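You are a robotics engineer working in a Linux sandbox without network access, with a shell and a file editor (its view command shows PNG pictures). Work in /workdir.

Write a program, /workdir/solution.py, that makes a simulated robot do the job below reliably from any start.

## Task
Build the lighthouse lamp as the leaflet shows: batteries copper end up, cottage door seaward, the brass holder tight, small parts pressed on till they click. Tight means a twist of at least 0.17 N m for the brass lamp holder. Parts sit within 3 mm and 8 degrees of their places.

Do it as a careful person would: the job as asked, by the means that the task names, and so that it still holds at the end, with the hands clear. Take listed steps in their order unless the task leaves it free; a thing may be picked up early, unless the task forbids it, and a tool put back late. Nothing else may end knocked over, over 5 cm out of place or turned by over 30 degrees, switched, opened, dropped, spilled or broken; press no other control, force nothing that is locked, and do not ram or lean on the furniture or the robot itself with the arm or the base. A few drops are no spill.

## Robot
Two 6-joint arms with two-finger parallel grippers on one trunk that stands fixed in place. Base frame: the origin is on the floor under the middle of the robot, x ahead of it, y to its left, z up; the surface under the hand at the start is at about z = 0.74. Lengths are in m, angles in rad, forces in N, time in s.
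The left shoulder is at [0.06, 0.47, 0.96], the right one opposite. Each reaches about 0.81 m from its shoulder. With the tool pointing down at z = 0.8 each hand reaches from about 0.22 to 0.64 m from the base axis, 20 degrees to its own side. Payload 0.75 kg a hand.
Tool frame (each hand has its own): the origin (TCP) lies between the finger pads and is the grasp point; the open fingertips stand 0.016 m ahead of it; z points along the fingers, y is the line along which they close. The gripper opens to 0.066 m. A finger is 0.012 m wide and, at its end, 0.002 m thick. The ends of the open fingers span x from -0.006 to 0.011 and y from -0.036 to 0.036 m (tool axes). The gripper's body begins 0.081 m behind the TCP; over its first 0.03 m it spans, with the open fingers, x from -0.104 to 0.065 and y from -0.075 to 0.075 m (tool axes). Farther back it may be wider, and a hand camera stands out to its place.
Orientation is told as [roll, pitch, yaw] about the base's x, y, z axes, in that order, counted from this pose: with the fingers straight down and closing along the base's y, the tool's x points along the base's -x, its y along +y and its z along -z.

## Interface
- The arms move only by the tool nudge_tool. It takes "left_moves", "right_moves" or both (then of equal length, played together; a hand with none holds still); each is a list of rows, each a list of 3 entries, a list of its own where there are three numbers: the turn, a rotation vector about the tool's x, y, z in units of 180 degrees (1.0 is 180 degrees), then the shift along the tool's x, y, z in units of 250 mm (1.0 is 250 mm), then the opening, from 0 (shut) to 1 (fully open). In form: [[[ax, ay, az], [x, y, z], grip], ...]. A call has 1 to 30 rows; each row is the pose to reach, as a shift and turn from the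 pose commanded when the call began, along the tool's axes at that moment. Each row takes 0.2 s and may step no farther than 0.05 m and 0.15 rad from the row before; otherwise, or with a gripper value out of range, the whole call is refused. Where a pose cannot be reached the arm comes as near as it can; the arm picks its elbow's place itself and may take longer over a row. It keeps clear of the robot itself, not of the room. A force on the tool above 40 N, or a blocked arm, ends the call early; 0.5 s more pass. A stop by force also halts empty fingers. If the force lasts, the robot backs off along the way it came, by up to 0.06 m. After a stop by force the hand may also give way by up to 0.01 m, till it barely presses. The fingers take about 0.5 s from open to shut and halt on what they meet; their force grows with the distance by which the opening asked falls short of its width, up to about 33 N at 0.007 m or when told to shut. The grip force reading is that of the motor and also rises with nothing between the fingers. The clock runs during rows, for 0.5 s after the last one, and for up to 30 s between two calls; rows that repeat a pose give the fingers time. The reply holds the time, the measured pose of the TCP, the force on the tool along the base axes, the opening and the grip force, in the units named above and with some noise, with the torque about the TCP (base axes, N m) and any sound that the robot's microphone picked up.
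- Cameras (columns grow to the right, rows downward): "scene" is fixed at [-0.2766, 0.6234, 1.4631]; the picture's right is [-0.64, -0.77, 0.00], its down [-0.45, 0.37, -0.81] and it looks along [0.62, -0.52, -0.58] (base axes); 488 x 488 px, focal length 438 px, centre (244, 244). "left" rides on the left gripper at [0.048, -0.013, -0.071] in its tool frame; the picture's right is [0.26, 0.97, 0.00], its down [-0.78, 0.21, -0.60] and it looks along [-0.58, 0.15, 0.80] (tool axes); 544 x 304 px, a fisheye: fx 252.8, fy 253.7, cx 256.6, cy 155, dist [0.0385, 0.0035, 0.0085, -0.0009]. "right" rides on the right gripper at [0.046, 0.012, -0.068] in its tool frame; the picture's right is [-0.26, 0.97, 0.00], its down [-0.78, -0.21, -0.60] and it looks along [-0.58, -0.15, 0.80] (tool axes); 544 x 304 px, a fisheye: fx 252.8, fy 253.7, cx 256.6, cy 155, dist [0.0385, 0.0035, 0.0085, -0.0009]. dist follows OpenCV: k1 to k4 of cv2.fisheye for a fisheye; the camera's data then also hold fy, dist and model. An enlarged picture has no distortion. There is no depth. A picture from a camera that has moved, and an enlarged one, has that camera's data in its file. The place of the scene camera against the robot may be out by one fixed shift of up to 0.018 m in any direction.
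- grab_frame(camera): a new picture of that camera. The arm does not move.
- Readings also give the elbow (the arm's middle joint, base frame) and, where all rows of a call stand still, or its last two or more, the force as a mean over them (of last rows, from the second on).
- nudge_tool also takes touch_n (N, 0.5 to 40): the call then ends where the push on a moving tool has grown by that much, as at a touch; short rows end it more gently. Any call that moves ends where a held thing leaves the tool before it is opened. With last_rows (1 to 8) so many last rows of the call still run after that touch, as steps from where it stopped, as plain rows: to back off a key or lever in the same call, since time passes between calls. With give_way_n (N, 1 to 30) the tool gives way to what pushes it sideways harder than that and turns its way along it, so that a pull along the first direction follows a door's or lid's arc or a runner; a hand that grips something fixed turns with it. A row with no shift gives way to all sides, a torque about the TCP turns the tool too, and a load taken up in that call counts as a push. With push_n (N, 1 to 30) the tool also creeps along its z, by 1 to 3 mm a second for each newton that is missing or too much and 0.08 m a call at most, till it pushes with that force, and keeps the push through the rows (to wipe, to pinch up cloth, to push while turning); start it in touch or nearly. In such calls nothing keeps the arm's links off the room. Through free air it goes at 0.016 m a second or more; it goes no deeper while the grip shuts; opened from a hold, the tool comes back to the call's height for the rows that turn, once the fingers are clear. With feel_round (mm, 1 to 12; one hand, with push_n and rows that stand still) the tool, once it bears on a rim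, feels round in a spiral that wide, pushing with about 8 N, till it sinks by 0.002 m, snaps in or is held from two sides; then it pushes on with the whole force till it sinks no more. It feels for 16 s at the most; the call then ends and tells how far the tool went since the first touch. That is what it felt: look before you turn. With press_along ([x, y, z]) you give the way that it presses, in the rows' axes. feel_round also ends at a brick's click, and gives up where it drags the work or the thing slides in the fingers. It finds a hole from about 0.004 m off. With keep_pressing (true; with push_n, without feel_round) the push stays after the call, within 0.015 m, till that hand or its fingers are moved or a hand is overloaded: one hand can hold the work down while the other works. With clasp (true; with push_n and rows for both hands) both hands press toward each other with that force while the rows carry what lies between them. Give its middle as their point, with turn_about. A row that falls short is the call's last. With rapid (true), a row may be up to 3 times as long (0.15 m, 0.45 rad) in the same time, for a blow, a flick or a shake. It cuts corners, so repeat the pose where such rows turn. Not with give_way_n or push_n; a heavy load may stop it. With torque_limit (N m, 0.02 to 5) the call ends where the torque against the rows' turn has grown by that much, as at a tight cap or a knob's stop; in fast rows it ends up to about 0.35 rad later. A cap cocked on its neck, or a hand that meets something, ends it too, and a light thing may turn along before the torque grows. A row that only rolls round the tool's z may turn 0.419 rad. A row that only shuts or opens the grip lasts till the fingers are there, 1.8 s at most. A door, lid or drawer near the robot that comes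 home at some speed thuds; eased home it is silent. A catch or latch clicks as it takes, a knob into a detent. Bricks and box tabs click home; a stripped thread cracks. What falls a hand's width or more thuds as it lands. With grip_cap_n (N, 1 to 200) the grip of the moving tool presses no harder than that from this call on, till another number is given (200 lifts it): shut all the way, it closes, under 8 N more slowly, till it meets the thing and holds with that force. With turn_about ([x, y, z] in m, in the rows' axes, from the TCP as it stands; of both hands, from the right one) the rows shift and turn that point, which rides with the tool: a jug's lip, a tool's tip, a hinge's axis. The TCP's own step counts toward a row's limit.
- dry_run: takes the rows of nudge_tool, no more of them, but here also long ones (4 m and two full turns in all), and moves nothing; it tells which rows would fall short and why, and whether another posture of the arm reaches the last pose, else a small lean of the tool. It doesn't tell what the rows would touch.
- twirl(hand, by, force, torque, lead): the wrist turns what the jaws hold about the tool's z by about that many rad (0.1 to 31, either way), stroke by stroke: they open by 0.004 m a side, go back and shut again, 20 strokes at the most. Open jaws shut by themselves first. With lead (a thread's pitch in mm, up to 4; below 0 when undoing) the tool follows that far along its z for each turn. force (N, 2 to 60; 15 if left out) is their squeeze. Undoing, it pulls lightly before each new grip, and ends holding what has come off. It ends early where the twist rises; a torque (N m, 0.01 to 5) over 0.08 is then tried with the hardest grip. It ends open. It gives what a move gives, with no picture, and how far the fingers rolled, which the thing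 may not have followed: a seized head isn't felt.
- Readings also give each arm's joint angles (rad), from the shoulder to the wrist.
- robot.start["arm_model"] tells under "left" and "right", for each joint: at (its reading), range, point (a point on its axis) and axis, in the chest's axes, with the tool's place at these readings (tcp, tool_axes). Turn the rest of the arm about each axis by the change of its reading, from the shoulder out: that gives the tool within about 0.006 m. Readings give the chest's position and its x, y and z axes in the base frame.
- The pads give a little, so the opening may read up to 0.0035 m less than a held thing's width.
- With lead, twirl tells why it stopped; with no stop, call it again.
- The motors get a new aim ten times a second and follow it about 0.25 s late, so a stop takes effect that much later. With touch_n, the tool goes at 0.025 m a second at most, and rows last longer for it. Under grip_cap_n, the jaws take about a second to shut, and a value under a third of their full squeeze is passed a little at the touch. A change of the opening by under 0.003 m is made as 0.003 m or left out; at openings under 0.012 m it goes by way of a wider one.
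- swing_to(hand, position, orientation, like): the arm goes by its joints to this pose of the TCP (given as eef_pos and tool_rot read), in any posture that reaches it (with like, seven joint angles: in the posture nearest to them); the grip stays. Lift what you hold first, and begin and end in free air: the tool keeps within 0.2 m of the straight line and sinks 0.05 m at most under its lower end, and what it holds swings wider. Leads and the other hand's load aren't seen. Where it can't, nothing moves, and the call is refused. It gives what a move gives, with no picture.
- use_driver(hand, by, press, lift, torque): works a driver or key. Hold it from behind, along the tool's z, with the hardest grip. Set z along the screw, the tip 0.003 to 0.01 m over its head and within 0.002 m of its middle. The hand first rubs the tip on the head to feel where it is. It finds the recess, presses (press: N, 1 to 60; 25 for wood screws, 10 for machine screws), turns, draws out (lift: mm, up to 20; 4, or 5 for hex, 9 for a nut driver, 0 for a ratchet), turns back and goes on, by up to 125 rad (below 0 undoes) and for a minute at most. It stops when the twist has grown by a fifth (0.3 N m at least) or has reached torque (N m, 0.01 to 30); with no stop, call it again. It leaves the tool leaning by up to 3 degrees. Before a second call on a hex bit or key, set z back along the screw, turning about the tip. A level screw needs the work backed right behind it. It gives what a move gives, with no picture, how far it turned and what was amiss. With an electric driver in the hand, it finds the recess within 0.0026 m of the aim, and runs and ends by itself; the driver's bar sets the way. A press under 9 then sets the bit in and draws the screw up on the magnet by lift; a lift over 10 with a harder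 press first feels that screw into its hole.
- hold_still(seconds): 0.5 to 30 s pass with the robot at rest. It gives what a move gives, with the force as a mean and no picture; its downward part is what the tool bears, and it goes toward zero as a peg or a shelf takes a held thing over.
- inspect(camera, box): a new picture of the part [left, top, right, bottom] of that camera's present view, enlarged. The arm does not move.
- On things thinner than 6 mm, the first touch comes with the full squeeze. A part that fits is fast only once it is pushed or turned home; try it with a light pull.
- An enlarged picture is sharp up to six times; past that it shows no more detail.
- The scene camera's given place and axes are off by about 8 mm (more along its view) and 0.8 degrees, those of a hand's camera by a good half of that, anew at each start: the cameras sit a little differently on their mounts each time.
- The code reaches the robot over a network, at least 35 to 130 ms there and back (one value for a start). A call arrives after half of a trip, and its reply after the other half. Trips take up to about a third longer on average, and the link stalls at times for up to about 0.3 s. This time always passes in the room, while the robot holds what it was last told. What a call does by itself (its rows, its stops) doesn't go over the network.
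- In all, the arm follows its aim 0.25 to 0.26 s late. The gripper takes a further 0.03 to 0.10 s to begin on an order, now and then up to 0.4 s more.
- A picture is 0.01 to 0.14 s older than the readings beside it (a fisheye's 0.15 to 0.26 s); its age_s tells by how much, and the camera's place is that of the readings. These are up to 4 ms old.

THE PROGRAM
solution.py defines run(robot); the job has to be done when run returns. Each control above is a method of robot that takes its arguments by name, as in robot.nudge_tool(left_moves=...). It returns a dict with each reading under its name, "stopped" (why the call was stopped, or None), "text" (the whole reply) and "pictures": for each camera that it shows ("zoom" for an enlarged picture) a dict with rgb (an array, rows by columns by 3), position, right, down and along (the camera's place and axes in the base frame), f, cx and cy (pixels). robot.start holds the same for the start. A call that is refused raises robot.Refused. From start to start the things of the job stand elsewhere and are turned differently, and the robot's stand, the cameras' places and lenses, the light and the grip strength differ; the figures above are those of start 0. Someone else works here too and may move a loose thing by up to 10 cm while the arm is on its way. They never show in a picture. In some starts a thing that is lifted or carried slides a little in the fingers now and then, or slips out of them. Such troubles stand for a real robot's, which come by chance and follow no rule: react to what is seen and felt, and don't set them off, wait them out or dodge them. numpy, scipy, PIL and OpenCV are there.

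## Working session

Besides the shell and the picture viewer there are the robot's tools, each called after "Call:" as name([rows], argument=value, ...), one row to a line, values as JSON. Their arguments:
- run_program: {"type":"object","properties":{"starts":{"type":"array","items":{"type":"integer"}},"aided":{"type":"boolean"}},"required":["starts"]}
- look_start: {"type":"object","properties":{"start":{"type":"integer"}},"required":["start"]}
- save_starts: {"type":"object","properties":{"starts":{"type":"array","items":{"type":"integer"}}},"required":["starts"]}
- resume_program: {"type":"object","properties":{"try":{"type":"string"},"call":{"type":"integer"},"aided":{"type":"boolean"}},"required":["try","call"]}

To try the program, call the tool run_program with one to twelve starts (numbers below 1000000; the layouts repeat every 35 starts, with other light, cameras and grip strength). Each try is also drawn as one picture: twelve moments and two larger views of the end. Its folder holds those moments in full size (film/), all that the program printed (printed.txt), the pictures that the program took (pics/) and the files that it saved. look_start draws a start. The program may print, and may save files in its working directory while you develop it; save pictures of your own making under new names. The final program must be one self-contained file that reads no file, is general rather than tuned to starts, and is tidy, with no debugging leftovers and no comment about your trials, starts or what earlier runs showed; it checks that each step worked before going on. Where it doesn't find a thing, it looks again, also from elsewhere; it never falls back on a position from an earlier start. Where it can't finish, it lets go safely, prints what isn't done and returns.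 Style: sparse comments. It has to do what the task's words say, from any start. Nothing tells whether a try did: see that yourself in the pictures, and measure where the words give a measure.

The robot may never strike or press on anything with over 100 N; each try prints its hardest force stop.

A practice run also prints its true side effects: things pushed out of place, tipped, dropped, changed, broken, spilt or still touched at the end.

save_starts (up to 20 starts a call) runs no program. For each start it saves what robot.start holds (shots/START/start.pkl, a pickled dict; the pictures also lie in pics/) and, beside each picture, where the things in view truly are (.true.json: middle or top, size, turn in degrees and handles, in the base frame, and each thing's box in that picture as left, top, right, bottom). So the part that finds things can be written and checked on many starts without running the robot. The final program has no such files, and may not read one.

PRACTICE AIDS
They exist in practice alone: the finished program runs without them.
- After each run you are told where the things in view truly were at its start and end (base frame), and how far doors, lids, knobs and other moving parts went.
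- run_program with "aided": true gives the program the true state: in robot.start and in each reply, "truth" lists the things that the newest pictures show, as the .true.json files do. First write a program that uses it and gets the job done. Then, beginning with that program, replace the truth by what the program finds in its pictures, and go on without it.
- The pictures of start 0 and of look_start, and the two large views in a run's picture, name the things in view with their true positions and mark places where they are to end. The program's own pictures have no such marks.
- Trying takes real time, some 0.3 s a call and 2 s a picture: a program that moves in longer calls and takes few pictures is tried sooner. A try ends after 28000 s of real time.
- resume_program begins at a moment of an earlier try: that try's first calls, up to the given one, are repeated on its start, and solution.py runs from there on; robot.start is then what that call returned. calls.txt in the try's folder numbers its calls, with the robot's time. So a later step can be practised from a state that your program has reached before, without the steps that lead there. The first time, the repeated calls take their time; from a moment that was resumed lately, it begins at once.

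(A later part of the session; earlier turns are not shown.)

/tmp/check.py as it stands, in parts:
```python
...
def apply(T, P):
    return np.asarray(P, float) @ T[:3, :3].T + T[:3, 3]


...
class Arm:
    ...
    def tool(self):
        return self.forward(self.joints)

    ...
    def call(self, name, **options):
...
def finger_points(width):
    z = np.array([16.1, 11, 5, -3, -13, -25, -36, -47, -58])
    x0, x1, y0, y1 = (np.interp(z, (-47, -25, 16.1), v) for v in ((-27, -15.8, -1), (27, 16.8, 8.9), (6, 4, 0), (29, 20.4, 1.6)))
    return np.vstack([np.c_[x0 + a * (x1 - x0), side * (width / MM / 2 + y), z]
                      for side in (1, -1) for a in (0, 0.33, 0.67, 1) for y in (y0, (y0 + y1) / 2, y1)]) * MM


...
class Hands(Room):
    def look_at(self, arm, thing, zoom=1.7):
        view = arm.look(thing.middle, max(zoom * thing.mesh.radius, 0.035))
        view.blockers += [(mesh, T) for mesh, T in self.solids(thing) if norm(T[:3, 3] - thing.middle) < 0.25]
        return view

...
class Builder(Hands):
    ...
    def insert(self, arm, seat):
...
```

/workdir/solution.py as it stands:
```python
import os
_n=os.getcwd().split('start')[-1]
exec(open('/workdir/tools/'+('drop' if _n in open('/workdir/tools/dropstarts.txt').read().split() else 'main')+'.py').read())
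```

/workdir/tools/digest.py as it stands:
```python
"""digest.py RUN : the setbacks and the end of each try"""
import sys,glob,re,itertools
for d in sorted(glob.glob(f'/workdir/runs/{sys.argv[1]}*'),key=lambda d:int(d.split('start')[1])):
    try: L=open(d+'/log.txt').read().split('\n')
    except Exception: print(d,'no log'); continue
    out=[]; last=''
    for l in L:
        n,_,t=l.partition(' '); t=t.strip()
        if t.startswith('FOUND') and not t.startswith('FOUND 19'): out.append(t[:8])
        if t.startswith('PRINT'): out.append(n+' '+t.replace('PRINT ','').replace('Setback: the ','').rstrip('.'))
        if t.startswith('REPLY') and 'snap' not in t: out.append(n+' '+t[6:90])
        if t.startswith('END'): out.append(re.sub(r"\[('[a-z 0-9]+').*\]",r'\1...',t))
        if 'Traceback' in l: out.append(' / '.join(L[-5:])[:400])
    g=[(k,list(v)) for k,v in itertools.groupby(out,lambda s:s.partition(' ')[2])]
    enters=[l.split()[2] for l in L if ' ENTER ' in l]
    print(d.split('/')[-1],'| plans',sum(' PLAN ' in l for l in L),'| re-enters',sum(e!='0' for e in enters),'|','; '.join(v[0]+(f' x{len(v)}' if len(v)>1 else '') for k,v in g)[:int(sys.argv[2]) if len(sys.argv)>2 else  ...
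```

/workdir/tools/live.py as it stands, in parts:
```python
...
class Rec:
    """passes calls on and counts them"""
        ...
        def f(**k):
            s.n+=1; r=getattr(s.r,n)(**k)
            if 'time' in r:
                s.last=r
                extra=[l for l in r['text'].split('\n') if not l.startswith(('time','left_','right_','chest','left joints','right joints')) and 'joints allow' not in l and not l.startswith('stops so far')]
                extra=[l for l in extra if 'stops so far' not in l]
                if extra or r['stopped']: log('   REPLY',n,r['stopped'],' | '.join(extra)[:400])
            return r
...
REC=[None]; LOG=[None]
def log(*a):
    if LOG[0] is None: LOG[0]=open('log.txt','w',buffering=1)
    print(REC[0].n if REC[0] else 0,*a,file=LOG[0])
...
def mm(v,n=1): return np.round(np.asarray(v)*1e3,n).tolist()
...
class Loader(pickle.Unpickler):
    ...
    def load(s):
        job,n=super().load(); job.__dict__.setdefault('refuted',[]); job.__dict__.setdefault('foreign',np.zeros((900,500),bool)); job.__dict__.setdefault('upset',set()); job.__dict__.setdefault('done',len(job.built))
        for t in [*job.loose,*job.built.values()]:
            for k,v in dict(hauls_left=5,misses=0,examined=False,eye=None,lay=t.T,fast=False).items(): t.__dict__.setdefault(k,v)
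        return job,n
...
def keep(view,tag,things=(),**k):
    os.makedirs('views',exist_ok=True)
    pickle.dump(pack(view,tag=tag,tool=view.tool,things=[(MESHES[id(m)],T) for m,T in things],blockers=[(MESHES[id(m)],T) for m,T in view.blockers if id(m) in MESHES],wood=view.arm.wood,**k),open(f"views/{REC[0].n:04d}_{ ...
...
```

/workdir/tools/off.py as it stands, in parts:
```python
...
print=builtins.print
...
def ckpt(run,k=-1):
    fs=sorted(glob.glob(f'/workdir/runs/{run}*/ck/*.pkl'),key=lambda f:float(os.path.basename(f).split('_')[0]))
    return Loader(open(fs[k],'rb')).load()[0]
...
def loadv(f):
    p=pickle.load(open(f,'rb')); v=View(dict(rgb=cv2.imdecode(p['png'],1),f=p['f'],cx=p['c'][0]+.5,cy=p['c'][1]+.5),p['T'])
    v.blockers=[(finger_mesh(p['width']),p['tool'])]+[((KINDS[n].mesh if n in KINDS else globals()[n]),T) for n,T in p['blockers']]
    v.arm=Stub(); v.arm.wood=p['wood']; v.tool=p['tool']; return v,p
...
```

```bash
cd /workdir && python3 tools/digest.py 047 700; sed -n 1,140p runs/047_start41/log.txt | cut -c1-260
```

```text
047_start38 | plans 21 | re-enters 1 | END [] 2730 s real 121 s cpu 587 MB
047_start40 | plans 23 | re-enters 2 | 103 bulb has moved; 739 holder is not seen in its place; 899 finial is not seen in its place; END [] 3000 s real 136 s cpu 373 MB
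047_start41 | plans 6 | re-enters 0 | 180 buoy has moved; 192 nudge_tool stopped in row 1 (left hand): the force on the tool passed its limit at 4; 193 nudge_tool None heard: thud; 194 buoy was missed; 201 buoy is not where it was; 278 buoy is not to be found x9; END 'buoy'... 1343 s real 204 s cpu 385 MB
047_start45 | plans 23 | re-enters 0 | END [] 2826 s real 114 s cpu 384 MB
047_start46 | plans 21 | re-enters 1 | 117 bulb is not where it was; END [] 2713 s real 130 s cpu 373 MB
047_start47 | plans 24 | re-enters 1 | 447 nudge_tool stopped in row 12 (left hand): the held thing left the tool; the commande; 447 left arm was held up; END [] 2588 s real 135 s cpu 384 MB
047_start48 | plans 23 | re-enters 5 | END [] 2739 s real 126 s cpu 383 MB
047_start49 | plans 25 | re-enters 2 | 185 buoy has moved; END [] 2648 s real 120 s cpu 377 MB
047_start50 | plans 25 | re-enters 2 | 193 buoy has moved; 476 ring 47 is not where it was; END [] 2715 s real 150 s cpu 381 MB
98 base [411.1, 104.2] 0.008258158129215145 [[-2.8, 4.6, -5.3, 39.3, 15.0, -38.5], [12.6, 3.6, -7.6, -11.0, -25.6, 10.1]]
98 FOUND 19 chimney:0.99 roof:0.97 dome:0.97 ring 51:0.92 cottage:0.97 battery:0.92 buoy:0.97 ring 47:0.90 ring 59:0.92 ring 43:0.91 finial:0.96 boat:0.92 holder:0.95 ring 55:0.90 gallery:0.89 bulb:0.93 battery:0.83 battery:0.89 glass:0.84 [('LEAFLET', [638.0,
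99 CHECKPOINT 0  t 190.1
99 PLAN battery [566.0, 52.0, 765.0] 0 left lean 23 halt None 0.1s
101   refit battery 0.9 [-0.7, 0.4, -1.2] [0.3, 0.7, 0.0] up [-0.01 -0.    1.  ]
108     line z 62.9 err [0.4, 0.1, 0.0] [0.2, 0.1, -0.1] [1.0, -1.0, -3.0]
109   hold 0.87 346 w 12.6 [-0.3, 0.5, -0.2] [0.1, 0.1, -0.0] at [3.3, 0.5, 5.3] lean 22
111   hold 0.89 366 w 12.6 [0.1, -0.0, -0.1] [-0.0, 0.0, -0.0] at [3.4, 0.5, 5.1] lean 23
112   base 0.96 445 [-0.0, 0.2, -0.3] [-0.1, -0.0, 0.0]
113     line z 89.1 err [0.3, -0.6, 0.6] [-0.1, -0.0, 0.1] [0.0, -0.0, 1.0]
114   hold 0.89 365 w 12.6 [0.0, 0.0, -0.0] [-0.0, -0.0, -0.0] at [3.4, 0.5, 5.1] lean 23
114   base 0.88 150 [-0.5, -0.3, 0.2] [-0.2, 0.2, -0.2]
115     line z 79.7 err [0.7, 0.3, -0.5] [-0.1, -0.0, -0.1] [3.0, -4.0, -2.0]
116   ENTER 0 True [-0.2, 1.1, 11.4] [-0.1, 0.3, 0.1] [-2.0, 4.0, 0.0]
117     line z 67.4 err [-0.0, 0.4, -0.4] [-0.2, 0.2, -0.0] [1.0, -2.0, 2.0]
118     line z 62.0 err [0.2, 0.4, -0.4] [-0.0, 0.1, -0.2] [0.0, -0.0, 2.0]
119     press 4 z 61.6 err [-0.0, 0.4, -0.9] [-0.2, -0.0, 0.2] [0.0, 0.0, 5.0] w 12.6
120     press 8 z 60.7 err [0.2, 0.4, -0.1] [-0.3, 0.2, 0.0] [0.0, -0.0, 11.0] w 12.6
121     press 1 z 60.5 err [0.1, -0.1, 0.1] [0.0, 0.2, 0.0] [-1.0, 1.0, 1.0] w 12.6
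122   hold 0.88 284 w 12.6 [0.0, 0.0, 0.0] [0.1, 0.6, -0.1] at [3.5, 0.5, 5.1] lean 22
122   HOME True -0.0 []
125   SEATED battery 0.94 [-0.6, 1.4, 0.0] [-0.9, 1.2, 0.0] []
126 CHECKPOINT 1 battery t 233.6
126 PLAN battery [311.0, -87.0, 765.0] 0 left lean 8 halt None 0.3s
128   refit battery 0.87 [-0.8, 2.5, -1.0] [0.5, 0.3, 0.0] up [-0.  0.  1.]
133     line z 62.5 err [0.3, 0.6, -1.6] [0.1, 0.2, 0.1] [1.0, -2.0, -3.0]
134   hold 0.88 349 w 12.9 [-0.1, 0.4, -0.9] [-0.7, 0.1, -0.3] at [4.7, 0.4, 5.7] lean 7
136   hold 0.84 349 w 12.6 [0.6, -0.0, 1.2] [0.6, -0.4, -0.4] at [5.2, 0.4, 6.8] lean 7
137   base 0.93 155 [0.6, 0.6, 0.3] [0.3, -0.1, 0.1]
138     line z 118.7 err [-0.7, -1.4, 1.0] [-0.3, 0.0, -0.1] [5.0, -5.0, -1.0]
139     line z 90.4 err [-0.4, -0.4, 0.7] [-0.2, -0.3, -0.3] [0.0, -1.0, 1.0]
140   hold 0.87 356 w 12.6 [0.0, 0.0, -0.0] [-0.0, 0.1, 0.0] at [5.2, 0.4, 6.8] lean 7
140   base 0.87 73 [-0.3, -0.5, 0.2] [0.1, -0.1, 0.0]
141     line z 80.5 err [1.0, -1.0, 0.8] [-0.2, -0.5, 0.0] [-4.0, 5.0, 0.0]
142   ENTER 0 True [0.2, 1.4, 9.8] [0.0, 0.1, -0.0] [5.0, -4.0, -2.0]
143     line z 67.2 err [-0.0, 0.3, -0.1] [0.1, 0.0, -0.3] [1.0, -1.0, 2.0]
144     line z 62.1 err [-0.0, 0.1, 0.1] [-0.1, 0.1, -0.2] [1.0, -0.0, 5.0]
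145     press 4 z 62.2 err [0.0, 0.2, 0.0] [-0.1, 0.1, -0.2] [-0.0, 0.0, 8.0] w 12.6
146     press 8 z 62.2 err [0.0, 0.1, 0.0] [-0.1, -0.0, -0.1] [3.0, -3.0, 11.0] w 12.6
147     press 1 z 62.2 err [-0.1, 0.1, 0.1] [-0.0, 0.1, -0.1] [0.0, -1.0, 0.0] w 12.6
148   hold 0.74 239 w 12.6 [-0.5, 0.0, 0.4] [0.1, -1.1, -0.3] at [4.8, 0.4, 7.2] lean 7
148   HOME True -0.3 []
151   SEATED battery 0.89 [-0.6, -0.2, -0.1] [-1.4, -0.1, -0.0] []
152 CHECKPOINT 2 battery t 272.6
152 PLAN battery [585.0, -210.0, 765.0] 1 right lean 15 halt None 0.2s
155   refit battery 0.84 [-1.6, 0.7, -0.9] [0.3, 0.6, 0.0] up [0. 0. 1.]
159     line z 63.1 err [-0.2, 1.1, -1.1] [0.0, -0.0, 0.1] [1.0, 0.0, -2.0]
160   hold 0.83 332 w 12.6 [-0.8, -0.0, -0.4] [0.1, -0.1, 0.6] at [4.6, -0.0, 5.6] lean 15
162   hold 0.82 332 w 12.6 [0.1, 0.0, -0.1] [-0.0, 0.0, 0.5] at [4.7, 0.0, 5.5] lean 15
163   base 0.96 463 [-0.3, -0.8, -0.6] [-0.1, -0.1, 0.1]
164     line z 119.5 err [2.5, 0.3, 3.4] [0.4, -0.4, 0.1] [7.0, 8.0, -1.0]
165     line z 89.5 err [3.0, -1.4, 2.6] [0.3, -0.2, -0.1] [1.0, 0.0, 1.0]
166   hold 0.83 333 w 12.6 [0.1, -0.0, -0.1] [0.0, -0.0, 0.1] at [4.8, 0.0, 5.4] lean 16
166   base 0.93 174 [0.0, -0.1, -0.3] [-0.0, -0.2, -0.1]
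167     line z 80.4 err [-0.6, 0.2, 0.2] [0.0, -0.1, -0.1] [5.0, 6.0, -2.0]
168   ENTER 0 True [-0.3, -1.0, 10.4] [-0.4, 0.2, 0.0] [-5.0, -6.0, 0.0]
169     line z 66.9 err [-1.1, -0.2, -3.2] [-0.2, -0.0, 0.1] [5.0, 8.0, -2.0]
170     press 4 z 63.7 err [-1.1, -0.1, -2.8] [0.0, -0.1, 0.2] [2.0, 4.0, 3.0] w 12.6
171     press 8 z 60.9 err [-1.0, -0.2, -0.0] [-0.1, -0.1, 0.2] [1.0, 2.0, 10.0] w 12.6
172     press 1 z 60.9 err [-0.1, 0.2, -0.1] [-0.0, -0.1, 0.1] [2.0, 3.0, 4.0] w 12.6
173   hold 0.72 236 w 12.6 [0.0, 0.0, 0.4] [0.1, 0.2, -1.0] at [4.8, 0.0, 5.8] lean 15
173   HOME True -1.0 []
176   SEATED battery 0.84 [-0.3, 1.4, -0.6] [1.0, -0.4, -0.0] []
177 CHECKPOINT 3 battery t 314.9
177 PLAN buoy [571.0, 209.0, 750.0] 90 left lean -23 halt ([443.0, 334.0], 26) 2.3s
180   refit buoy 0.99 [-0.5, -0.9, 3.3] [1.2, -20.3, -2.7] up [-0.94 -0.01 -0.35]
180   TROUBLE in advance : the buoy has moved
180 PRINT Setback: the buoy has moved.
182   base 0.96 715 [0.4, 1.6, 0.1] [-0.0, -0.1, -0.0]
184   SEATED battery 0.91 [-1.0, -2.0, -0.7] [-1.1, 0.1, 0.0] []
184 PLAN buoy [571.0, 209.0, 748.0] 110 left lean -5 halt ([502.0, 520.0], 110) 2.1s
186   refit buoy 0.97 [-0.1, 0.3, 0.1] [-0.0, -0.0, 0.0] up [-0.94  0.   -0.35]
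192    REPLY nudge_tool stopped in row 1 (left hand): the force on the tool passed its limit at 474 N (the readings are from after the stop); the commanded pose is now the measured one heard: thud | stopped in row 1 (left hand): the force on the tool passed it
193    REPLY nudge_tool None heard: thud
194   TROUBLE in advance : the buoy was missed
194 PRINT Setback: the buoy was missed.
197   base 0.88 628 [-0.1, -0.1, 0.1] [-0.1, -0.1, -0.0]
199   SEATED battery 0.94 [-2.0, -0.6, -1.2] [-0.3, 0.8, -0.0] ['thud', 'thud']
199 PLAN buoy [571.0, 209.0, 748.0] 110 left lean -5 halt ([502.0, 520.0], 110) 1.9s
201   TROUBLE in confirm : the buoy is not where it was
201   TROUBLE in advance : the buoy is not where it was
201 PRINT Setback: the buoy is not where it was.
203   base 0.86 612 [0.1, 0.1, 0.1] [-0.0, -0.1, -0.0]
205   SEATED battery 0.95 [-2.1, -1.0, -0.9] [-0.5, 0.8, -0.0] ['thud', 'thud']
278   TROUBLE in seek : the buoy is not to be found
278   TROUBLE in advance : the buoy is not to be found
278 PRINT Setback: the buoy is not to be found.
280   base 0.88 636 [-0.7, -1.3, -0.1] [0.0, -0.0, 0.0]
282   SEATED battery 0.8 [0.3, -0.2, -3.4] [-1.9, 2.2, -0.0] ['thud', 'thud']
350   TROUBLE in seek : the buoy is not to be found
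350   TROUBLE in advance : the buoy is not to be found
350 PRINT Setback: the buoy is not to be found.
352   base 0.89 645 [0.1, -0.0, -0.3] [-0.0, -0.0, 0.0]
354   SEATED battery 0.81 [0.2, -0.1, -3.3] [-1.9, 2.3, -0.0] ['thud', 'thud']
422   TROUBLE in seek : the buoy is not to be found
422   TROUBLE in advance : the buoy is not to be found
422 PRINT Setback: the buoy is not to be found.
424   base 0.89 645 [0.0, 0.3, -0.4] [0.0, -0.0, -0.0]
426   SEATED battery 0.81 [0.1, -0.3, -3.3] [-1.7, 2.4, -0.0] ['thud', 'thud']
494   TROUBLE in seek : the buoy is not to be found
494   TROUBLE in advance : the buoy is not to be found
494 PRINT Setback: the buoy is not to be found.
496   base 0.88 640 [-0.0, -0.2, -0.2] [-0.0, -0.0, 0.0]
498   SEATED battery 0.78 [0.3, -0.4, -3.9] [-2.0, 2.3, -0.0] ['thud', 'thud']
566   TROUBLE in seek : the buoy is not to be found
566   TROUBLE in advance : the buoy is not to be found
566 PRINT Setback: the buoy is not to be found.
568   base 0.88 645 [0.0, 0.2, -0.2] [-0.0, -0.0, -0.0]
570   SEATED battery 0.82 [0.8, -0.5, -3.6] [-2.1, 2.2, -0.0] ['thud', 'thud']
638   TROUBLE in seek : the buoy is not to be found
638   TROUBLE in advance : the buoy is not to be found
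638 PRINT Setback: the buoy is not to be found.
640   base 0.87 636 [-0.0, -0.1, -0.2] [0.0, -0.0, 0.0]
642   SEATED battery 0.79 [0.0, -0.4, -3.5] [-1.7, 2.4, -0.0] ['thud', 'thud']
710   TROUBLE in seek : the buoy is not to be found
710   TROUBLE in advance : the buoy is not to be found
710 PRINT Setback: the buoy is not to be found.
712   base 0.88 639 [0.1, -0.2, -0.3] [0.0, -0.0, -0.0]
714   SEATED battery 0.81 [0.2, -0.2, -3.6] [-2.0, 2.2, -0.0] ['thud', 'thud']
714   TROUBLE in seek : the buoy is not to be found
714   TROUBLE in advance : the buoy is not to be found
714 PRINT Setback: the buoy is not to be found.
716   base 0.87 651 [-0.3, -0.0, -0.3] [-0.0, -0.0, -0.0]
718   SEATED battery 0.82 [0.3, -0.2, -3.3] [-1.7, 2.5, -0.0] ['thud', 'thud']
718   TROUBLE in seek : the buoy is not to be found
718   TROUBLE in advance : the buoy is not to be found
718 PRINT Setback: the buoy is not to be found.
719 END ['buoy', 'boat', 'cottage', 'roof', 'chimney', 'ring 59', 'ring 55', 'ring 51', 'ring 47', 'ring 43', 'gallery', 'holder', 'bulb', 'glass', 'dome', 'finial'] 1343 s real 204 s cpu 385 MB
```

View /workdir/runs/047_start41/film.png

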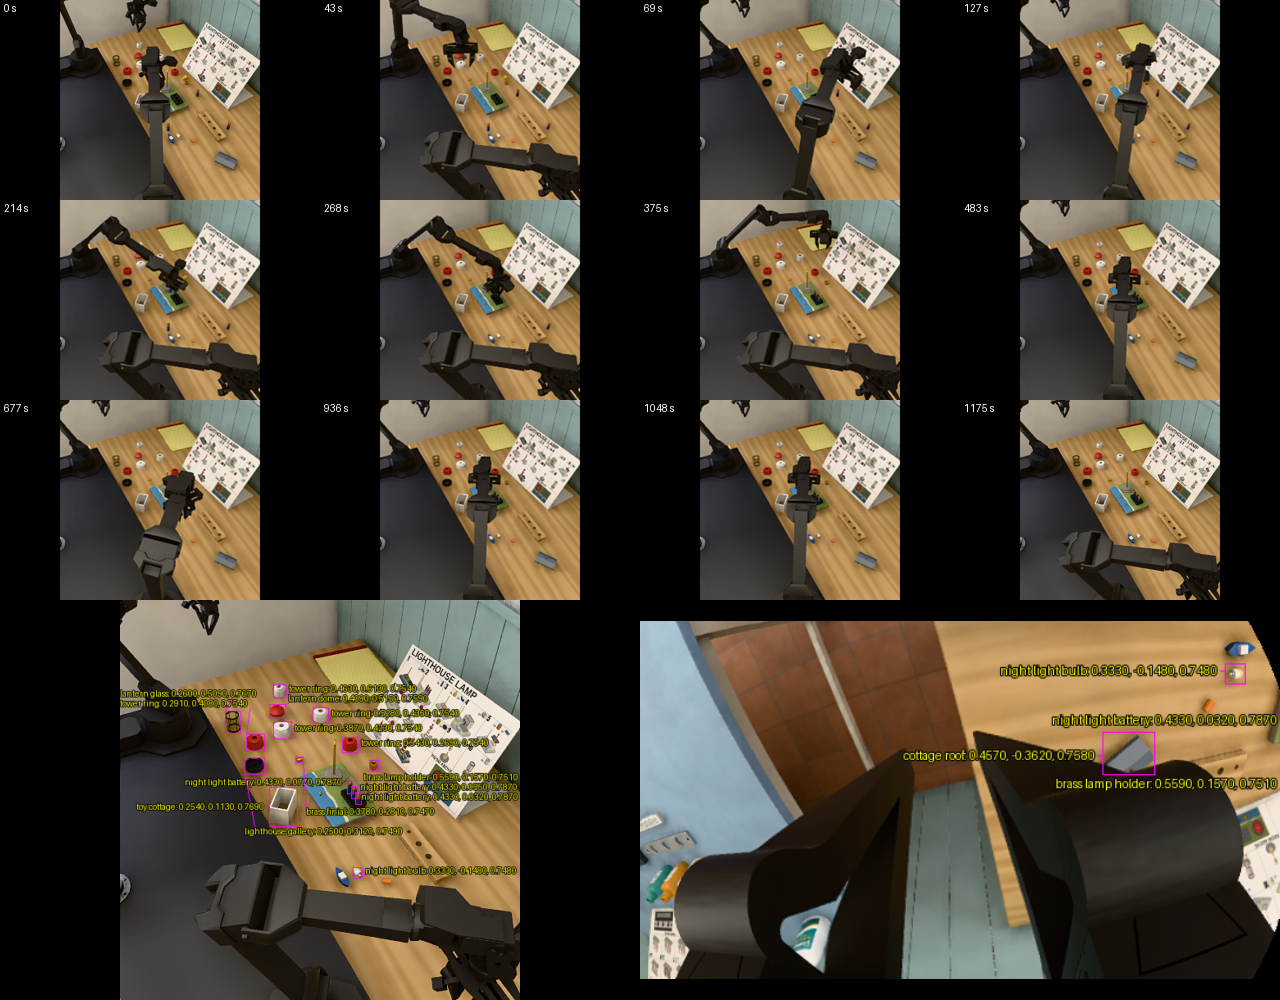

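```bash
cd /workdir && sed -n 178,200p runs/047_start41/calls.txt | cut -c1-420; cat tools/show.py | head -30; ls runs/047_start41/views | sed -n 1,60p | tr '\n' ' '; cat runs/047_start41/printed.txt | tail -12 | cut -c1-400
```

```text
178 324.0 s nudge_tool
179 330.2 s nudge_tool
180 330.2 s inspect
181 334.9 s nudge_tool
182 335.0 s inspect
183 338.9 s nudge_tool
184 338.9 s inspect
185 345.8 s nudge_tool
186 345.9 s inspect
187 347.9 s nudge_tool
188 349.6 s nudge_tool
189 351.0 s nudge_tool
190 352.3 s nudge_tool
191 353.7 s nudge_tool
192 354.5 s nudge_tool
193 355.7 s nudge_tool
194 357.4 s nudge_tool
195 358.2 s swing_to
196 360.5 s nudge_tool
197 360.5 s inspect
198 362.4 s nudge_tool
199 362.5 s inspect
200 367.7 s nudge_tool
"""show.py run pattern... : montage of kept views with their outlines"""
import sys; sys.path.insert(0,'/workdir/tools')
from dev import *
def mesh_of(n): return KINDS[n].mesh if n in KINDS else globals()[n]
def load_view(f):
    p=pickle.load(open(f,'rb')); v=View(dict(rgb=cv2.imdecode(p['png'],1),f=p['f'],cx=p['c'][0]+.5,cy=p['c'][1]+.5),p['T'])
    v.__dict__.update({k:p[k] for k in p if k not in('png','c','blockers')}); v.blockers=[(finger_mesh(v.width),v.tool)]+[(mesh_of(n),T) for n,T in p['blockers']]
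    v.arm=Dummy(None); v.arm.wood=p['wood']; v.name=f.split('/')[-1][:-4]; return v
def files(run,*pats): return sorted({f for p in pats for f in glob.glob(f'/workdir/runs/{run}*/views/*{p}*')})
if __name__=='__main__':
    fs=files(*sys.argv[1:]); ims=[]; cols=2 if len(fs)<=4 else 3 if len(fs)<=6 else 4 if len(fs)<=12 else 6; size=min(544,1500//cols)
    for f in fs[:30]:
        v=load_view(f); im=draw(v,[(mesh_of(n),T) for n,T in v.things],1); k=size/max(im.shape); im=cv2.resize(im,None,fx=k,fy=k,interpolation=cv2.INTER_AREA)
        cv2.putText(im,v.name,(3,12),0,.42,(0,255,0),1); ims.append(im)
    mont(ims,'/workdir/v/g.png',cols)
0098_survey00.pkl 0098_survey01.pkl 0098_survey02.pkl 0098_survey03.pkl 0098_survey04.pkl 0098_survey05.pkl 0098_survey06.pkl 0098_survey07.pkl 0098_survey08.pkl 0098_survey09.pkl 0098_survey10.pkl 0098_survey11.pkl 0098_survey12.pkl 0098_survey13.pkl 0098_survey14.pkl 0098_survey15.pkl 0098_survey16.pkl 0098_survey17.pkl 0098_survey18.pkl 0098_survey19.pkl 0098_survey20.pkl 0098_survey21.pkl 0098_survey22.pkl 0098_survey23.pkl 0098_survey24.pkl 0098_survey25.pkl 0098_survey26.pkl 0098_survey27.pkl 0098_survey28.pkl 0098_survey29.pkl 0098_survey30.pkl 0098_survey31.pkl 0101_refitbattery.pkl 0109_holdbattery.pkl 0111_holdbattery.pkl 0112_site.pkl 0114_holdbattery.pkl 0122_holdbattery.pkl 0125_seatedbattery.pkl 0128_refitbattery.pkl 0134_holdbattery.pkl 0136_holdbattery.pkl 0137_site.pkl 0140_holdbattery.pkl 0148_holdbattery.pkl 0151_seatedbattery.pkl 0155_refitbattery.pkl 0160_holdbattery.pkl 0162_holdbattery.pkl 0163_site.pkl 0166_holdbattery.pkl 0173_holdbattery.pkl 0176_seatedbattery.pkl 0180_refitbuoy.pkl 0182_site.pkl 0184_seatedbattery.pkl 0186_refitbuoy.pkl 0197_site.pkl 0199_seatedbattery.pkl 0201_refitbuoy.pkl 
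```

```bash
cd /workdir && cat tools/live.py | cut -c1-240; sed -n 20,80p tools/hooks.py | cut -c1-260
```

```text
"""sources as one namespace + logging, for experiments"""
import glob, pickle, sys, time, os, types, functools
for _f in sorted(glob.glob('/workdir/src/*.py')): exec(compile(open(_f).read(),_f,'exec'))
np.set_printoptions(suppress=True,precision=4,linewidth=200)
class Rec:
    """passes calls on and counts them"""
    def __init__(s,robot): s.r=robot; s.start=robot.start; s.Refused=robot.Refused; s.n=0; s.last=robot.start
    def __getattr__(s,n):
        if n.startswith('__'): raise AttributeError(n)
        def f(**k):
            s.n+=1; r=getattr(s.r,n)(**k)
            if 'time' in r:
                s.last=r
                extra=[l for l in r['text'].split('\n') if not l.startswith(('time','left_','right_','chest','left joints','right joints')) and 'joints allow' not in l and not l.startswith('stops so far')]
                extra=[l for l in extra if 'stops so far' not in l]
                if extra or r['stopped']: log('   REPLY',n,r['stopped'],' | '.join(extra)[:400])
            return r
        return f
REC=[None]; LOG=[None]
def log(*a):
    if LOG[0] is None: LOG[0]=open('log.txt','w',buffering=1)
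    print(REC[0].n if REC[0] else 0,*a,file=LOG[0])
def pack(v,**k):
    return dict(png=cv2.imencode('.png',v.rgb)[1],f=v.f,c=v.c,hand=v.arm.hand,width=v.width,read=v.read,T=v.T,**k)
def mm(v,n=1): return np.round(np.asarray(v)*1e3,n).tolist()
MESHES={id(k.mesh):k.name for k in KINDS.values()}; MESHES[id(BASE)]='BASE'; MESHES[id(LEAFLET)]='LEAFLET'
class Saver(pickle.Pickler):
    def persistent_id(s,o):
        if isinstance(o,Rec): return ('robot',)
        if isinstance(o,Kind): return ('kind',o.name)
        if isinstance(o,Seat): return ('seat',SEATS.index(o))
        if isinstance(o,Mesh) and id(o) in MESHES: return ('mesh',MESHES[id(o)])
        if isinstance(o,(Heights,View)): return ('none',)
class Loader(pickle.Unpickler):
    def find_class(s,m,n): return globals()[n] if m=='live' else super().find_class(m,n)
    def load(s):
        job,n=super().load(); job.__dict__.setdefault('refuted',[]); job.__dict__.setdefault('foreign',np.zeros((900,500),bool)); job.__dict__.setdefault('upset',set()); job.__dict__.setdefault('done',len(job.built))
        for t in [*job.loose,*job.built.values()]:
            for k,v in dict(hauls_left=5,misses=0,examined=False,eye=None,lay=t.T,fast=False).items(): t.__dict__.setdefault(k,v)
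        return job,n
    def persistent_load(s,p):
        return {'robot':lambda:REC[0],'kind':lambda:KINDS[p[1]],'seat':lambda:SEATS[p[1]],'none':lambda:None,'mesh':lambda:KINDS[p[1]].mesh if p[1] in KINDS else globals()[p[1]]}[p[0]]()
def checkpoint(job,label=''):
    r=job.arms[0].call('hold_still',seconds=.5); os.makedirs('ck',exist_ok=True); c,job.cached=job.cached,None
    with open(f"ck/{r['time']:.1f}_{r['left_eef_pos'][0]:.3f}_{r['right_eef_pos'][0]:.3f}.pkl",'wb') as f: Saver(f).dump((job,REC[0].n))
    job.cached=c; log('CHECKPOINT',len(job.built),label,'t',r['time'])
def restore(start):
    fs=glob.glob('/workdir/runs/*/ck/*.pkl')
    def d(f):
        t,a,b=map(float,os.path.basename(f)[:-4].split('_')); return (round(abs(t-start['time'])/2+abs(a-start['left_eef_pos'][0])*300+abs(b-start['right_eef_pos'][0])*300,1),-os.path.getmtime(f))
    f=min(fs,key=d); job,n=Loader(open(f,'rb')).load(); REC[0].n=n; job.__dict__.setdefault('lost',None); job.__dict__.setdefault('sweeps',0); job.sounds=job.arms[1].sounds=job.arms[0].sounds; log('RESTORED',f,d(f)[0]); return job
def keep(view,tag,things=(),**k):
    os.makedirs('views',exist_ok=True)
    pickle.dump(pack(view,tag=tag,tool=view.tool,things=[(MESHES[id(m)],T) for m,T in things],blockers=[(MESHES[id(m)],T) for m,T in view.blockers if id(m) in MESHES],wood=view.arm.wood,**k),open(f"views/{REC[0].n:04d}_{tag.replace(' ','')}
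def watch(cls,name,after=None,before=None):
    f=getattr(cls,name)
    @functools.wraps(f)
    def g(*a,**k):
        pre=before(*a,**k) if before else None
        try: r=f(*a,**k)
        except Trouble as e: log('  TROUBLE in',name,':',e); raise
        if after: after(r,pre,*a,**k)
        return r
    setattr(cls,name,g)
if os.path.exists('/workdir/tools/hooks.py'): exec(compile(open('/workdir/tools/hooks.py').read(),'hooks.py','exec'))
    f=next((f for f in FITS if f.T is a.held.T),FITS[-1]); log('  hold',round(f.score,2),f.count,'w',mm(a.width),_dev(a.hold@pose(a.held.kind.grip),pre@pose(a.held.kind.grip)),'at',mm(apply(a.hold,a.held.kind.grip)),'lean',_lean(v.tool)); keep(v,'hold '+a.held
watch(Hands,'check_hold',_hold,lambda s,a:a.hold)
def _line(r,pre,a,T,*x,**k):
    if a.held: log('    line z',mm(T[2,3]-TABLE),'err',_dev(a.tool@a.hold,T@a.hold),a.force.round().tolist())
watch(Arm,'line',_line)
watch(Arm,'press',lambda r,pre,a,T,f,*x,**k:log('    press',f,*mm(x),'z',mm(T[2,3]-TABLE),'err',_dev(a.tool,T),a.force.round().tolist(),'w',mm(a.width)))
_locate=Builder.locate
def _loc(s,v,seat):
    th=s.built[seat]; goal=s.goal(seat)
    try: _locate(s,v,seat)
    finally:
        f=FITS[-1]; log('  SEATED',seat.kind.name,round(f.score,2),_dev(f.T,alike(th.kind,goal,f.T)),s.sounds); keep(v,'seated '+th.kind.name,[(th.mesh,f.T)],base=s.base)
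Builder.locate=_loc
def _track(r,pre,s,v,*a): log('  base',round(r.score,2),r.count,_dev(r.T,pre)); a[0]>.002 and keep(v,'site',[(BASE,s.base)]+[(t.mesh,t.T) for t in s.built.values()],base=s.base)
watch(Builder,'track_base',_track,lambda s,*a:s.base)
watch(Builder,'enter',lambda r,pre,s,a,seat,tool,k:log('  ENTER',k,r,_dev(a.tool@a.hold,tool@a.hold),a.force.round().tolist()))
watch(Builder,'push_home',lambda r,pre,s,a,seat,tool:log('  HOME',r,mm(a.held.T[2,3]-s.goal(seat)[2,3]),a.sounds))
watch(Arm,'sink',lambda r,pre,a,T,rad:log('    sink z',mm(T[2,3]-TABLE),'err',_dev(a.tool@a.hold,T@a.hold),a.force.round().tolist()))
watch(Hands,'seek',lambda r,pre,s,k:pre and log('  SOUGHT',[(t.kind.name,mm(t.middle,0),round(math.degrees(t.tilt)),round(t.quality,2)) for t in s.loose if t.kind in pre],'missing',[k.name for k in s.missing()]),lambda s,k:s.missing())
def print(*a,file=None,_p=print):
    if file: return _p(*a,file=file)
    log('PRINT',*a)
def _stock(s,views):
    for k,v in enumerate(views): keep(v,f'survey{k:02d}',base=s.base)
watch(Room,'take_stock',before=_stock)
watch(Builder,'stance_over',lambda r,pre,s,th,*a:log('  OVER',r[0].hand,r[1][2,:3].round(2)))

watch(Builder,'twist',lambda r,pre,s,a,*x:log('  TWIST',np.round(r,2),'w',mm(a.width),a.reply[a.hand+'_finger_force'],a.sounds))
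watch(Builder,'stroke_on',lambda r,pre,s,th:log('  STROKE',r[0].hand,_lean(r[1]),round(math.degrees(r[2]))))

def _surveyed(r,pre,job):
    log('base',mm(job.base[:2,3]),yaw_of(job.base),[mm(a.offsets) for a in job.arms])
    log('FOUND',len(job.loose),' '.join(f"{th.kind.name}:{th.quality:.2f}" for th in job.loose),[(MESHES[id(m)],mm(T[:2,3],0),round(yaw_of(T),2)) for m,T in job.fixed])
    cv2.imwrite('map.png',np.dstack([np.clip((job.heights().map-TABLE)*3000,0,255)]*2+[job.bare*90]).astype(np.uint8).transpose(1,0,2)[::-1,::-1])
    checkpoint(job)
watch(Room,'survey',_surveyed)
watch(Builder,'advance',lambda r,pre,job:checkpoint(job,SEATS[job.done-1].kind.name))
SLIP=float(open('/workdir/tools/slip.txt').read()); _rng=np.random.default_rng(); _move=Room.move
def _slipmove(s,arm,goal):
    if not(arm.held and arm.opening and _rng.random()<SLIP) or getattr(arm.held,'tossed',0): return _move(s,arm,goal)
    k=int(_rng.integers(2,8)); call=arm.call; o=arm.opening; arm.held.tossed=1
    def loose(name,**kw):
        key=arm.hand+'_moves'
        if name!='nudge_tool' or len(kw[key])<k+6: return call(name,**kw)
        kw[key]=[[a,b,g if i<k else min(1,g+.3)] for i,(a,b,g) in enumerate(kw[key][:k+3])]; call(name,**kw); del arm.call
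        call(name,**{key:[[[0,0,0],[0,0,0],o/OPEN]]*3}); arm.lose_command(); log('TOSSED',arm.held.kind.name,'row',k,mm(arm.tool[:3,3],0)); raise Trouble('tossed')
    arm.call=loose
    try: _move(s,arm,goal)
    finally: arm.__dict__.pop('call',None)
if SLIP: Room.move=_slipmove
_tight=tight_grip
def tight_grip(arms,heights,thing):
    t=time.time(); r=_tight(arms,heights,thing)
    log('TIGHT',thing.kind.name,mm(thing.middle,0),round(math.degrees(thing.tilt)),r and (r[0].hand,'lean',_lean(r[1]),'closing',(r[1][:3,1]@thing.T[:3,:3]).round(2),'at',mm(apply(inv(thing.T)@r[1],[.004,0,.0161]),0),r[2]),f'{time.time()-t:.1f}s'); return r
```

```bash
cd /workdir && python3 tools/show.py 047_start41 0180_ 0186_ 0201_ 0197_; cat > exp/b41.py <<'E'
import sys; sys.path.insert(0,'/workdir/tools')
from off import *
job=ckpt('047_start41',3)
th=[t for t in job.loose if t.kind.name=='buoy'][0]
v,p=loadv('/workdir/runs/047_start41/views/0186_refitbuoy.pkl')
T=p['things'][0][1]; tool=p['tool']@inv(BACK_OFF)
print('T',T.round(4)); print('tool',tool.round(4)); print('hold',(inv(tool)@T).round(4))
print('grip in tool',mm(apply(inv(tool)@T,th.kind.grip)))
P=apply(tool,finger_points(0.02)); print('lowest finger',mm(P[:,2].min()-TABLE))
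E
python3 exp/b41.py; grep -h "PLAN buoy" runs/04[1-7]*/log.txt | awk '{print $7,$9,$10,$11,$NF=="",$(NF-1)}' | sort | uniq -c | sort -k2 | head -70
```

```text
T [[ 0.3473  0.0097 -0.9377  0.5852]
 [ 0.0034 -1.     -0.0091  0.2092]
 [-0.9377 -0.     -0.3473  0.7532]
 [ 0.      0.      0.      1.    ]]
tool [[ 0.994   0.0107  0.1087  0.5758]
 [ 0.0116 -0.9999 -0.0081  0.2084]
 [ 0.1086  0.0093 -0.994   0.7673]
 [ 0.      0.      0.      1.    ]]
hold [[ 0.2435 -0.002  -0.9699  0.0078]
 [-0.0084  1.     -0.0042 -0.0008]
 [ 0.9699  0.0091  0.2434  0.015 ]
 [ 0.      0.      0.      1.    ]]
grip in tool [1.0, -0.9, 16.7]
lowest finger 11.1
      3 0 0.1s   0 NONE
      4 0 lean 15 halt 0 None
     11 0 lean 30 halt 0 None
     34 0 lean 7 halt 0 None
      6 0 lean 8 halt 0 None
      1 1 lean 30 halt 0 None
      7 1 lean 7 halt 0 None
      1 108 lean -33 halt 0 26)
      5 109 lean -34 halt 0 26)
      7 110 0.0s   0 NONE
     24 110 0.1s   0 NONE
      2 110 0.2s   0 NONE
      2 110 lean -10 halt 0 110)
      1 110 lean -13 halt 0 110)
      1 110 lean -17 halt 0 110)
     37 110 lean -35 halt 0 26)
     13 110 lean -5 halt 0 110)
      1 110 lean 10 halt 0 110)
      6 110 lean 2 halt 0 110)
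      2 110 lean 25 halt 0 110)
      3 110 lean 3 halt 0 110)
      1 110 lean 40 halt 0 110)
      1 110 lean 50 halt 0 26)
      1 111 0.0s   0 NONE
      3 111 lean -36 halt 0 26)
      1 90 0.1s   0 NONE
      4 90 lean -15 halt 0 26)
      1 90 lean -22 halt 0 26)
      1 90 lean -23 halt 0 26)
      1 90 lean -30 halt 0 26)
      1 90 lean -38 halt 0 26)
      2 90 lean -7 halt 0 90)
      1 90 lean 23 halt 0 90)
      1 90 lean 52 halt 0 None
      1 90 lean 53 halt 0 None
      2 90 lean 8 halt 0 90)
      1 98 lean -30 halt 0 26)
      1 98 lean -38 halt 0 26)
```

View /workdir/v/g.png

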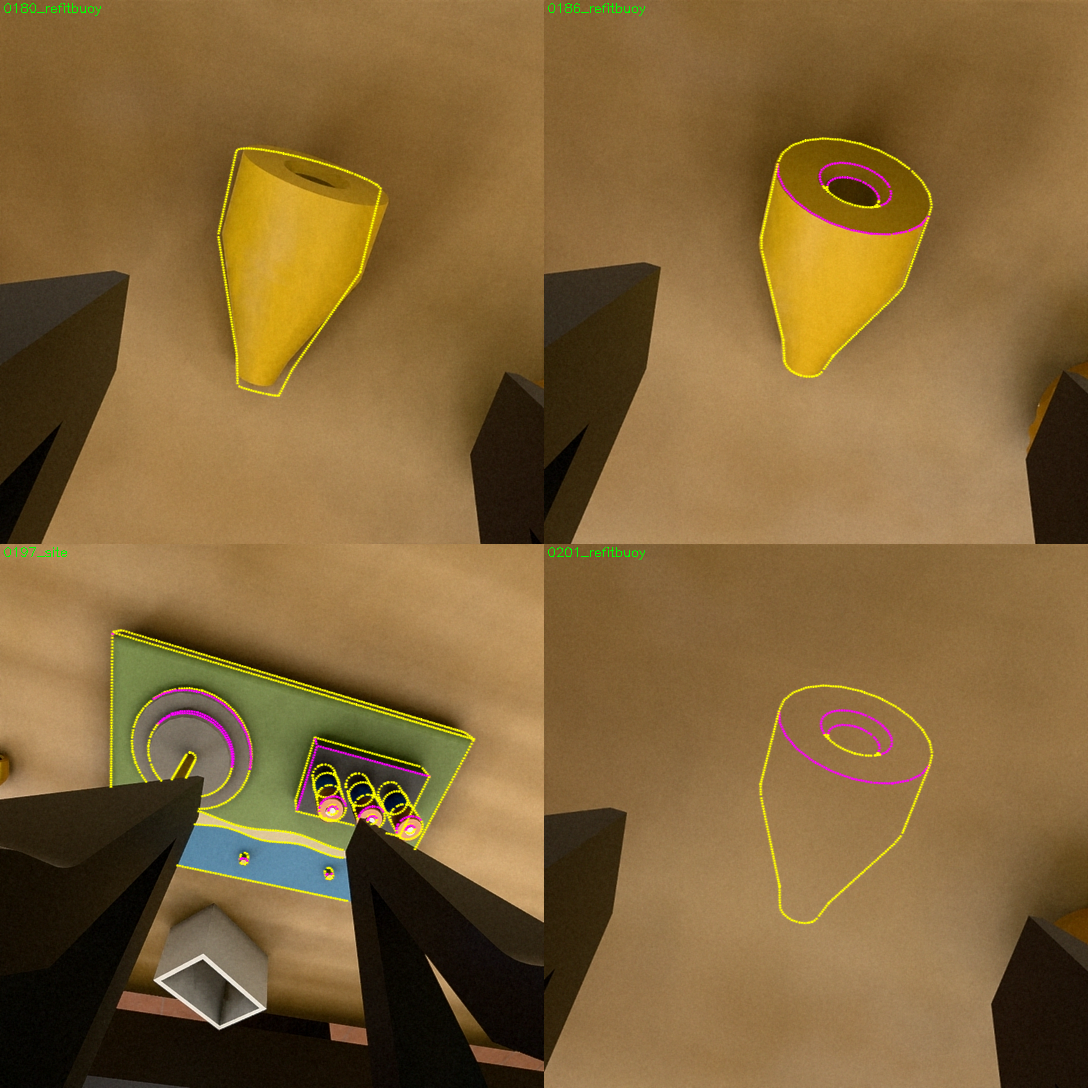

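```bash
cd /workdir && cat tools/main.py; cat > exp/r41.py <<'E'
import sys; sys.path.insert(0,'/workdir/tools')
import live
from live import *
def run(robot):
    REC[0]=robot=Rec(robot)
    fs=sorted(glob.glob('/workdir/runs/047_start41/ck/*.pkl'),key=lambda f:float(os.path.basename(f).split('_')[0]))
    job=Loader(open(fs[3],'rb')).load()[0]; arm=job.arms[0]; arm.reply=robot.start; arm.opening=0.038
    th=[t for t in job.loose if t.kind.name=='buoy'][0]
    th.T=pickle.load(open('/workdir/runs/047_start41/views/0186_refitbuoy.pkl','rb'))['things'][0][1]
    def state(tag):
        v=job.look_at(arm,th); f=Fit(v,th.mesh,th.T,[0.002]*3+[0.05]*3,(24,12,6,3)); keep(v,tag,[(th.mesh,f.T)])
        log(tag,'score',round(f.score,2),'grip in tool',mm(apply(inv(v.tool)@f.T,th.kind.grip)),'axis in tool',(inv(v.tool)@f.T)[:3,2].round(2),'believed',mm(apply(inv(v.tool)@th.T,th.kind.grip)),'tips',mm(apply(arm.tool,finger_points(arm.width))[:,2].min()-TABLE),'w',mm(arm.width),arm.force,arm.reply['left_finger_force'])
    mode=open('/workdir/exp/mode.txt').read().strip()
    def shut(w,**k): arm.call('nudge_tool',left_moves=[[[0,0,0],[0,0,0],w/OPEN]]*2,**k)
    if mode=='same':
        log('believed',mm(apply(inv(arm.tool)@th.T,th.kind.grip)),'tips',mm(apply(arm.tool,finger_points(arm.width))[:,2].min()-TABLE))
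        shut(0.008,grip_cap_n=200); state('shut')
    elif mode=='look':
        state('before'); shut(0.008,grip_cap_n=200); state('shut')
    elif mode=='steps':
        state('before')
        for w in (0.026,0.022,0.019,0.016,0.012,0.008): shut(w); state(f'w{w}')
    elif mode=='cap':
        state('before'); shut(0,grip_cap_n=8); state('cap8'); shut(0.008,grip_cap_n=200); state('full')
E
echo same > exp/mode.txt; cp solution.py /tmp/solution_dev.py; echo "exec(open('/workdir/exp/r41.py').read())" > solution.py
```

```text
import os
os.environ['OMP_NUM_THREADS']=os.environ['OPENBLAS_NUM_THREADS']='1'
import sys; sys.path.insert(0,'/workdir/tools')
from live import *
import traceback, resource
cv2.setNumThreads(1)
def run(robot):
    REC[0]=rb=Rec(robot); t=time.time()
    try:
        job=restore(robot.start) if robot.start['time']>1 else Builder(rb)
        job.build(); undone=SEATS[job.done:]
        log('END',[s.kind.name for s in undone],round(time.time()-t),'s real',round(time.process_time()),'s cpu',resource.getrusage(0).ru_maxrss//1024,'MB')
    except Exception: log(traceback.format_exc()[-1200:])
```

Call:
resume_program(try="047_start41", call=191)

```text
start 41: the program ran to its end; ended at 355 s after 2 calls; force stops 1, the hardest at 474 N; side effects: light buoy on the floor; picture: runs/048_start41/film.png
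truly, at the start (base frame, m): tower ring middle [0.387, 0.423, 0.754], turned 23.0 degrees; tower ring middle [0.291, 0.408, 0.754], turned 27.0 degrees; tower ring middle [0.528, 0.435, 0.754], turned 154.0 degrees; tower ring middle [0.543, 0.269, 0.754], turned -1.0 degrees; tower ring middle [0.463, 0.613, 0.754], turned 34.0 degrees; night light battery middle [0.578, -0.215, 0.765], turned -84.0 degrees; night light battery middle [0.564, 0.047, 0.765], turned 84.0 degrees; night light battery middle [0.307, -0.088, 0.765], turned -109.0 degrees; lighthouse gallery middle [0.25, 0.312, 0.749], turned 8.0 degrees; lantern glass middle [0.26, 0.509, 0.767], turned 39.0 degrees; lantern dome middle [0.409, 0.515, 0.759], turned 142.0 degrees; toy cottage middle [0.254, 0.113, 0.769], turned -131.0 degrees; cottage roof middle [0.457, -0.362, 0.758], turned 123.0 degrees; brass lamp holder middle [0.559, 0.157, 0.751], turned 112.0 degrees; night light bulb middle [0.333, -0.148, 0.748], turned 92.0 degrees; brass finial middle [0.378, 0.281, 0.747], turned 174.0 degrees
truly, at the end (base frame, m): tower ring middle [0.387, 0.423, 0.754], turned 23.0 degrees; tower ring middle [0.291, 0.408, 0.754], turned 27.0 degrees; tower ring middle [0.528, 0.435, 0.754], turned 154.0 degrees; tower ring middle [0.543, 0.269, 0.754], turned -1.0 degrees; tower ring middle [0.463, 0.613, 0.754], turned 34.0 degrees; night light battery middle [0.433, 0.032, 0.787], turned -46.0 degrees; night light battery middle [0.433, 0.077, 0.787], turned 150.0 degrees; night light battery middle [0.433, 0.055, 0.787], turned -126.0 degrees; lighthouse gallery middle [0.25, 0.312, 0.749], turned 8.0 degrees; lantern glass middle [0.26, 0.509, 0.767], turned 39.0 degrees; lantern dome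 middle [0.409, 0.515, 0.759], turned 142.0 degrees; toy cottage middle [0.254, 0.113, 0.769], turned -131.0 degrees; cottage roof middle [0.457, -0.362, 0.758], turned 123.0 degrees; brass lamp holder middle [0.559, 0.157, 0.751], turned 112.0 degrees; night light bulb middle [0.333, -0.148, 0.748], turned 92.0 degrees; brass finial middle [0.378, 0.281, 0.747], turned 174.0 degrees
```

```bash
cd /workdir && cat runs/048_start41/log.txt | cut -c1-300; echo steps > exp/mode.txt
```

```text
0 believed [2.6, -0.9, 17.0] tips 11.3
1    REPLY nudge_tool stopped in row 1 (left hand): the force on the tool passed its limit at 474 N (the readings are from after the stop); the commanded pose is now the measured one heard: thud | stopped in row 1 (left hand): the force on the tool passed its limit at 474 N (the readings are from af
2 shut score 0.12 grip in tool [-27.1, 36.7, 80.1] axis in tool [-0.98 -0.05  0.21] believed [-26.8, 35.6, 78.4] tips 75.2 w 63.7 [0.   3.31 4.95] 0.4
```

Call:
resume_program(try="047_start41", call=191)

```text
start 41: the program ran to its end; ended at 361 s after 13 calls; force stops 0; side effects: light buoy is still touched; picture: runs/049_start41/film.png
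truly, at the start (base frame, m): tower ring middle [0.387, 0.423, 0.754], turned 23.0 degrees; tower ring middle [0.291, 0.408, 0.754], turned 27.0 degrees; tower ring middle [0.528, 0.435, 0.754], turned 154.0 degrees; tower ring middle [0.543, 0.269, 0.754], turned -1.0 degrees; tower ring middle [0.463, 0.613, 0.754], turned 34.0 degrees; night light battery middle [0.578, -0.215, 0.765], turned -84.0 degrees; night light battery middle [0.564, 0.047, 0.765], turned 84.0 degrees; night light battery middle [0.307, -0.088, 0.765], turned -109.0 degrees; lighthouse gallery middle [0.25, 0.312, 0.749], turned 8.0 degrees; lantern glass middle [0.26, 0.509, 0.767], turned 39.0 degrees; lantern dome middle [0.409, 0.515, 0.759], turned 142.0 degrees; toy cottage middle [0.254, 0.113, 0.769], turned -131.0 degrees; cottage roof middle [0.457, -0.362, 0.758], turned 123.0 degrees; brass lamp holder middle [0.559, 0.157, 0.751], turned 112.0 degrees; night light bulb middle [0.333, -0.148, 0.748], turned 92.0 degrees; brass finial middle [0.378, 0.281, 0.747], turned 174.0 degrees
truly, at the end (base frame, m): tower ring middle [0.387, 0.423, 0.754], turned 23.0 degrees; tower ring middle [0.291, 0.408, 0.754], turned 27.0 degrees; tower ring middle [0.528, 0.435, 0.754], turned 154.0 degrees; tower ring middle [0.543, 0.269, 0.754], turned -1.0 degrees; tower ring middle [0.463, 0.613, 0.754], turned 34.0 degrees; night light battery middle [0.433, 0.032, 0.787], turned -46.0 degrees; night light battery middle [0.433, 0.077, 0.787], turned 150.0 degrees; night light battery middle [0.433, 0.055, 0.787], turned -126.0 degrees; lighthouse gallery middle [0.25, 0.312, 0.749], turned 8.0 degrees; lantern glass middle [0.26, 0.509, 0.767], turned 39.0 degrees; lantern dome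 middle [0.409, 0.515, 0.759], turned 142.0 degrees; toy cottage middle [0.254, 0.113, 0.769], turned -131.0 degrees; cottage roof middle [0.457, -0.362, 0.758], turned 123.0 degrees; brass lamp holder middle [0.559, 0.157, 0.751], turned 112.0 degrees; night light bulb middle [0.333, -0.148, 0.748], turned 92.0 degrees; brass finial middle [0.378, 0.281, 0.747], turned 174.0 degrees
```

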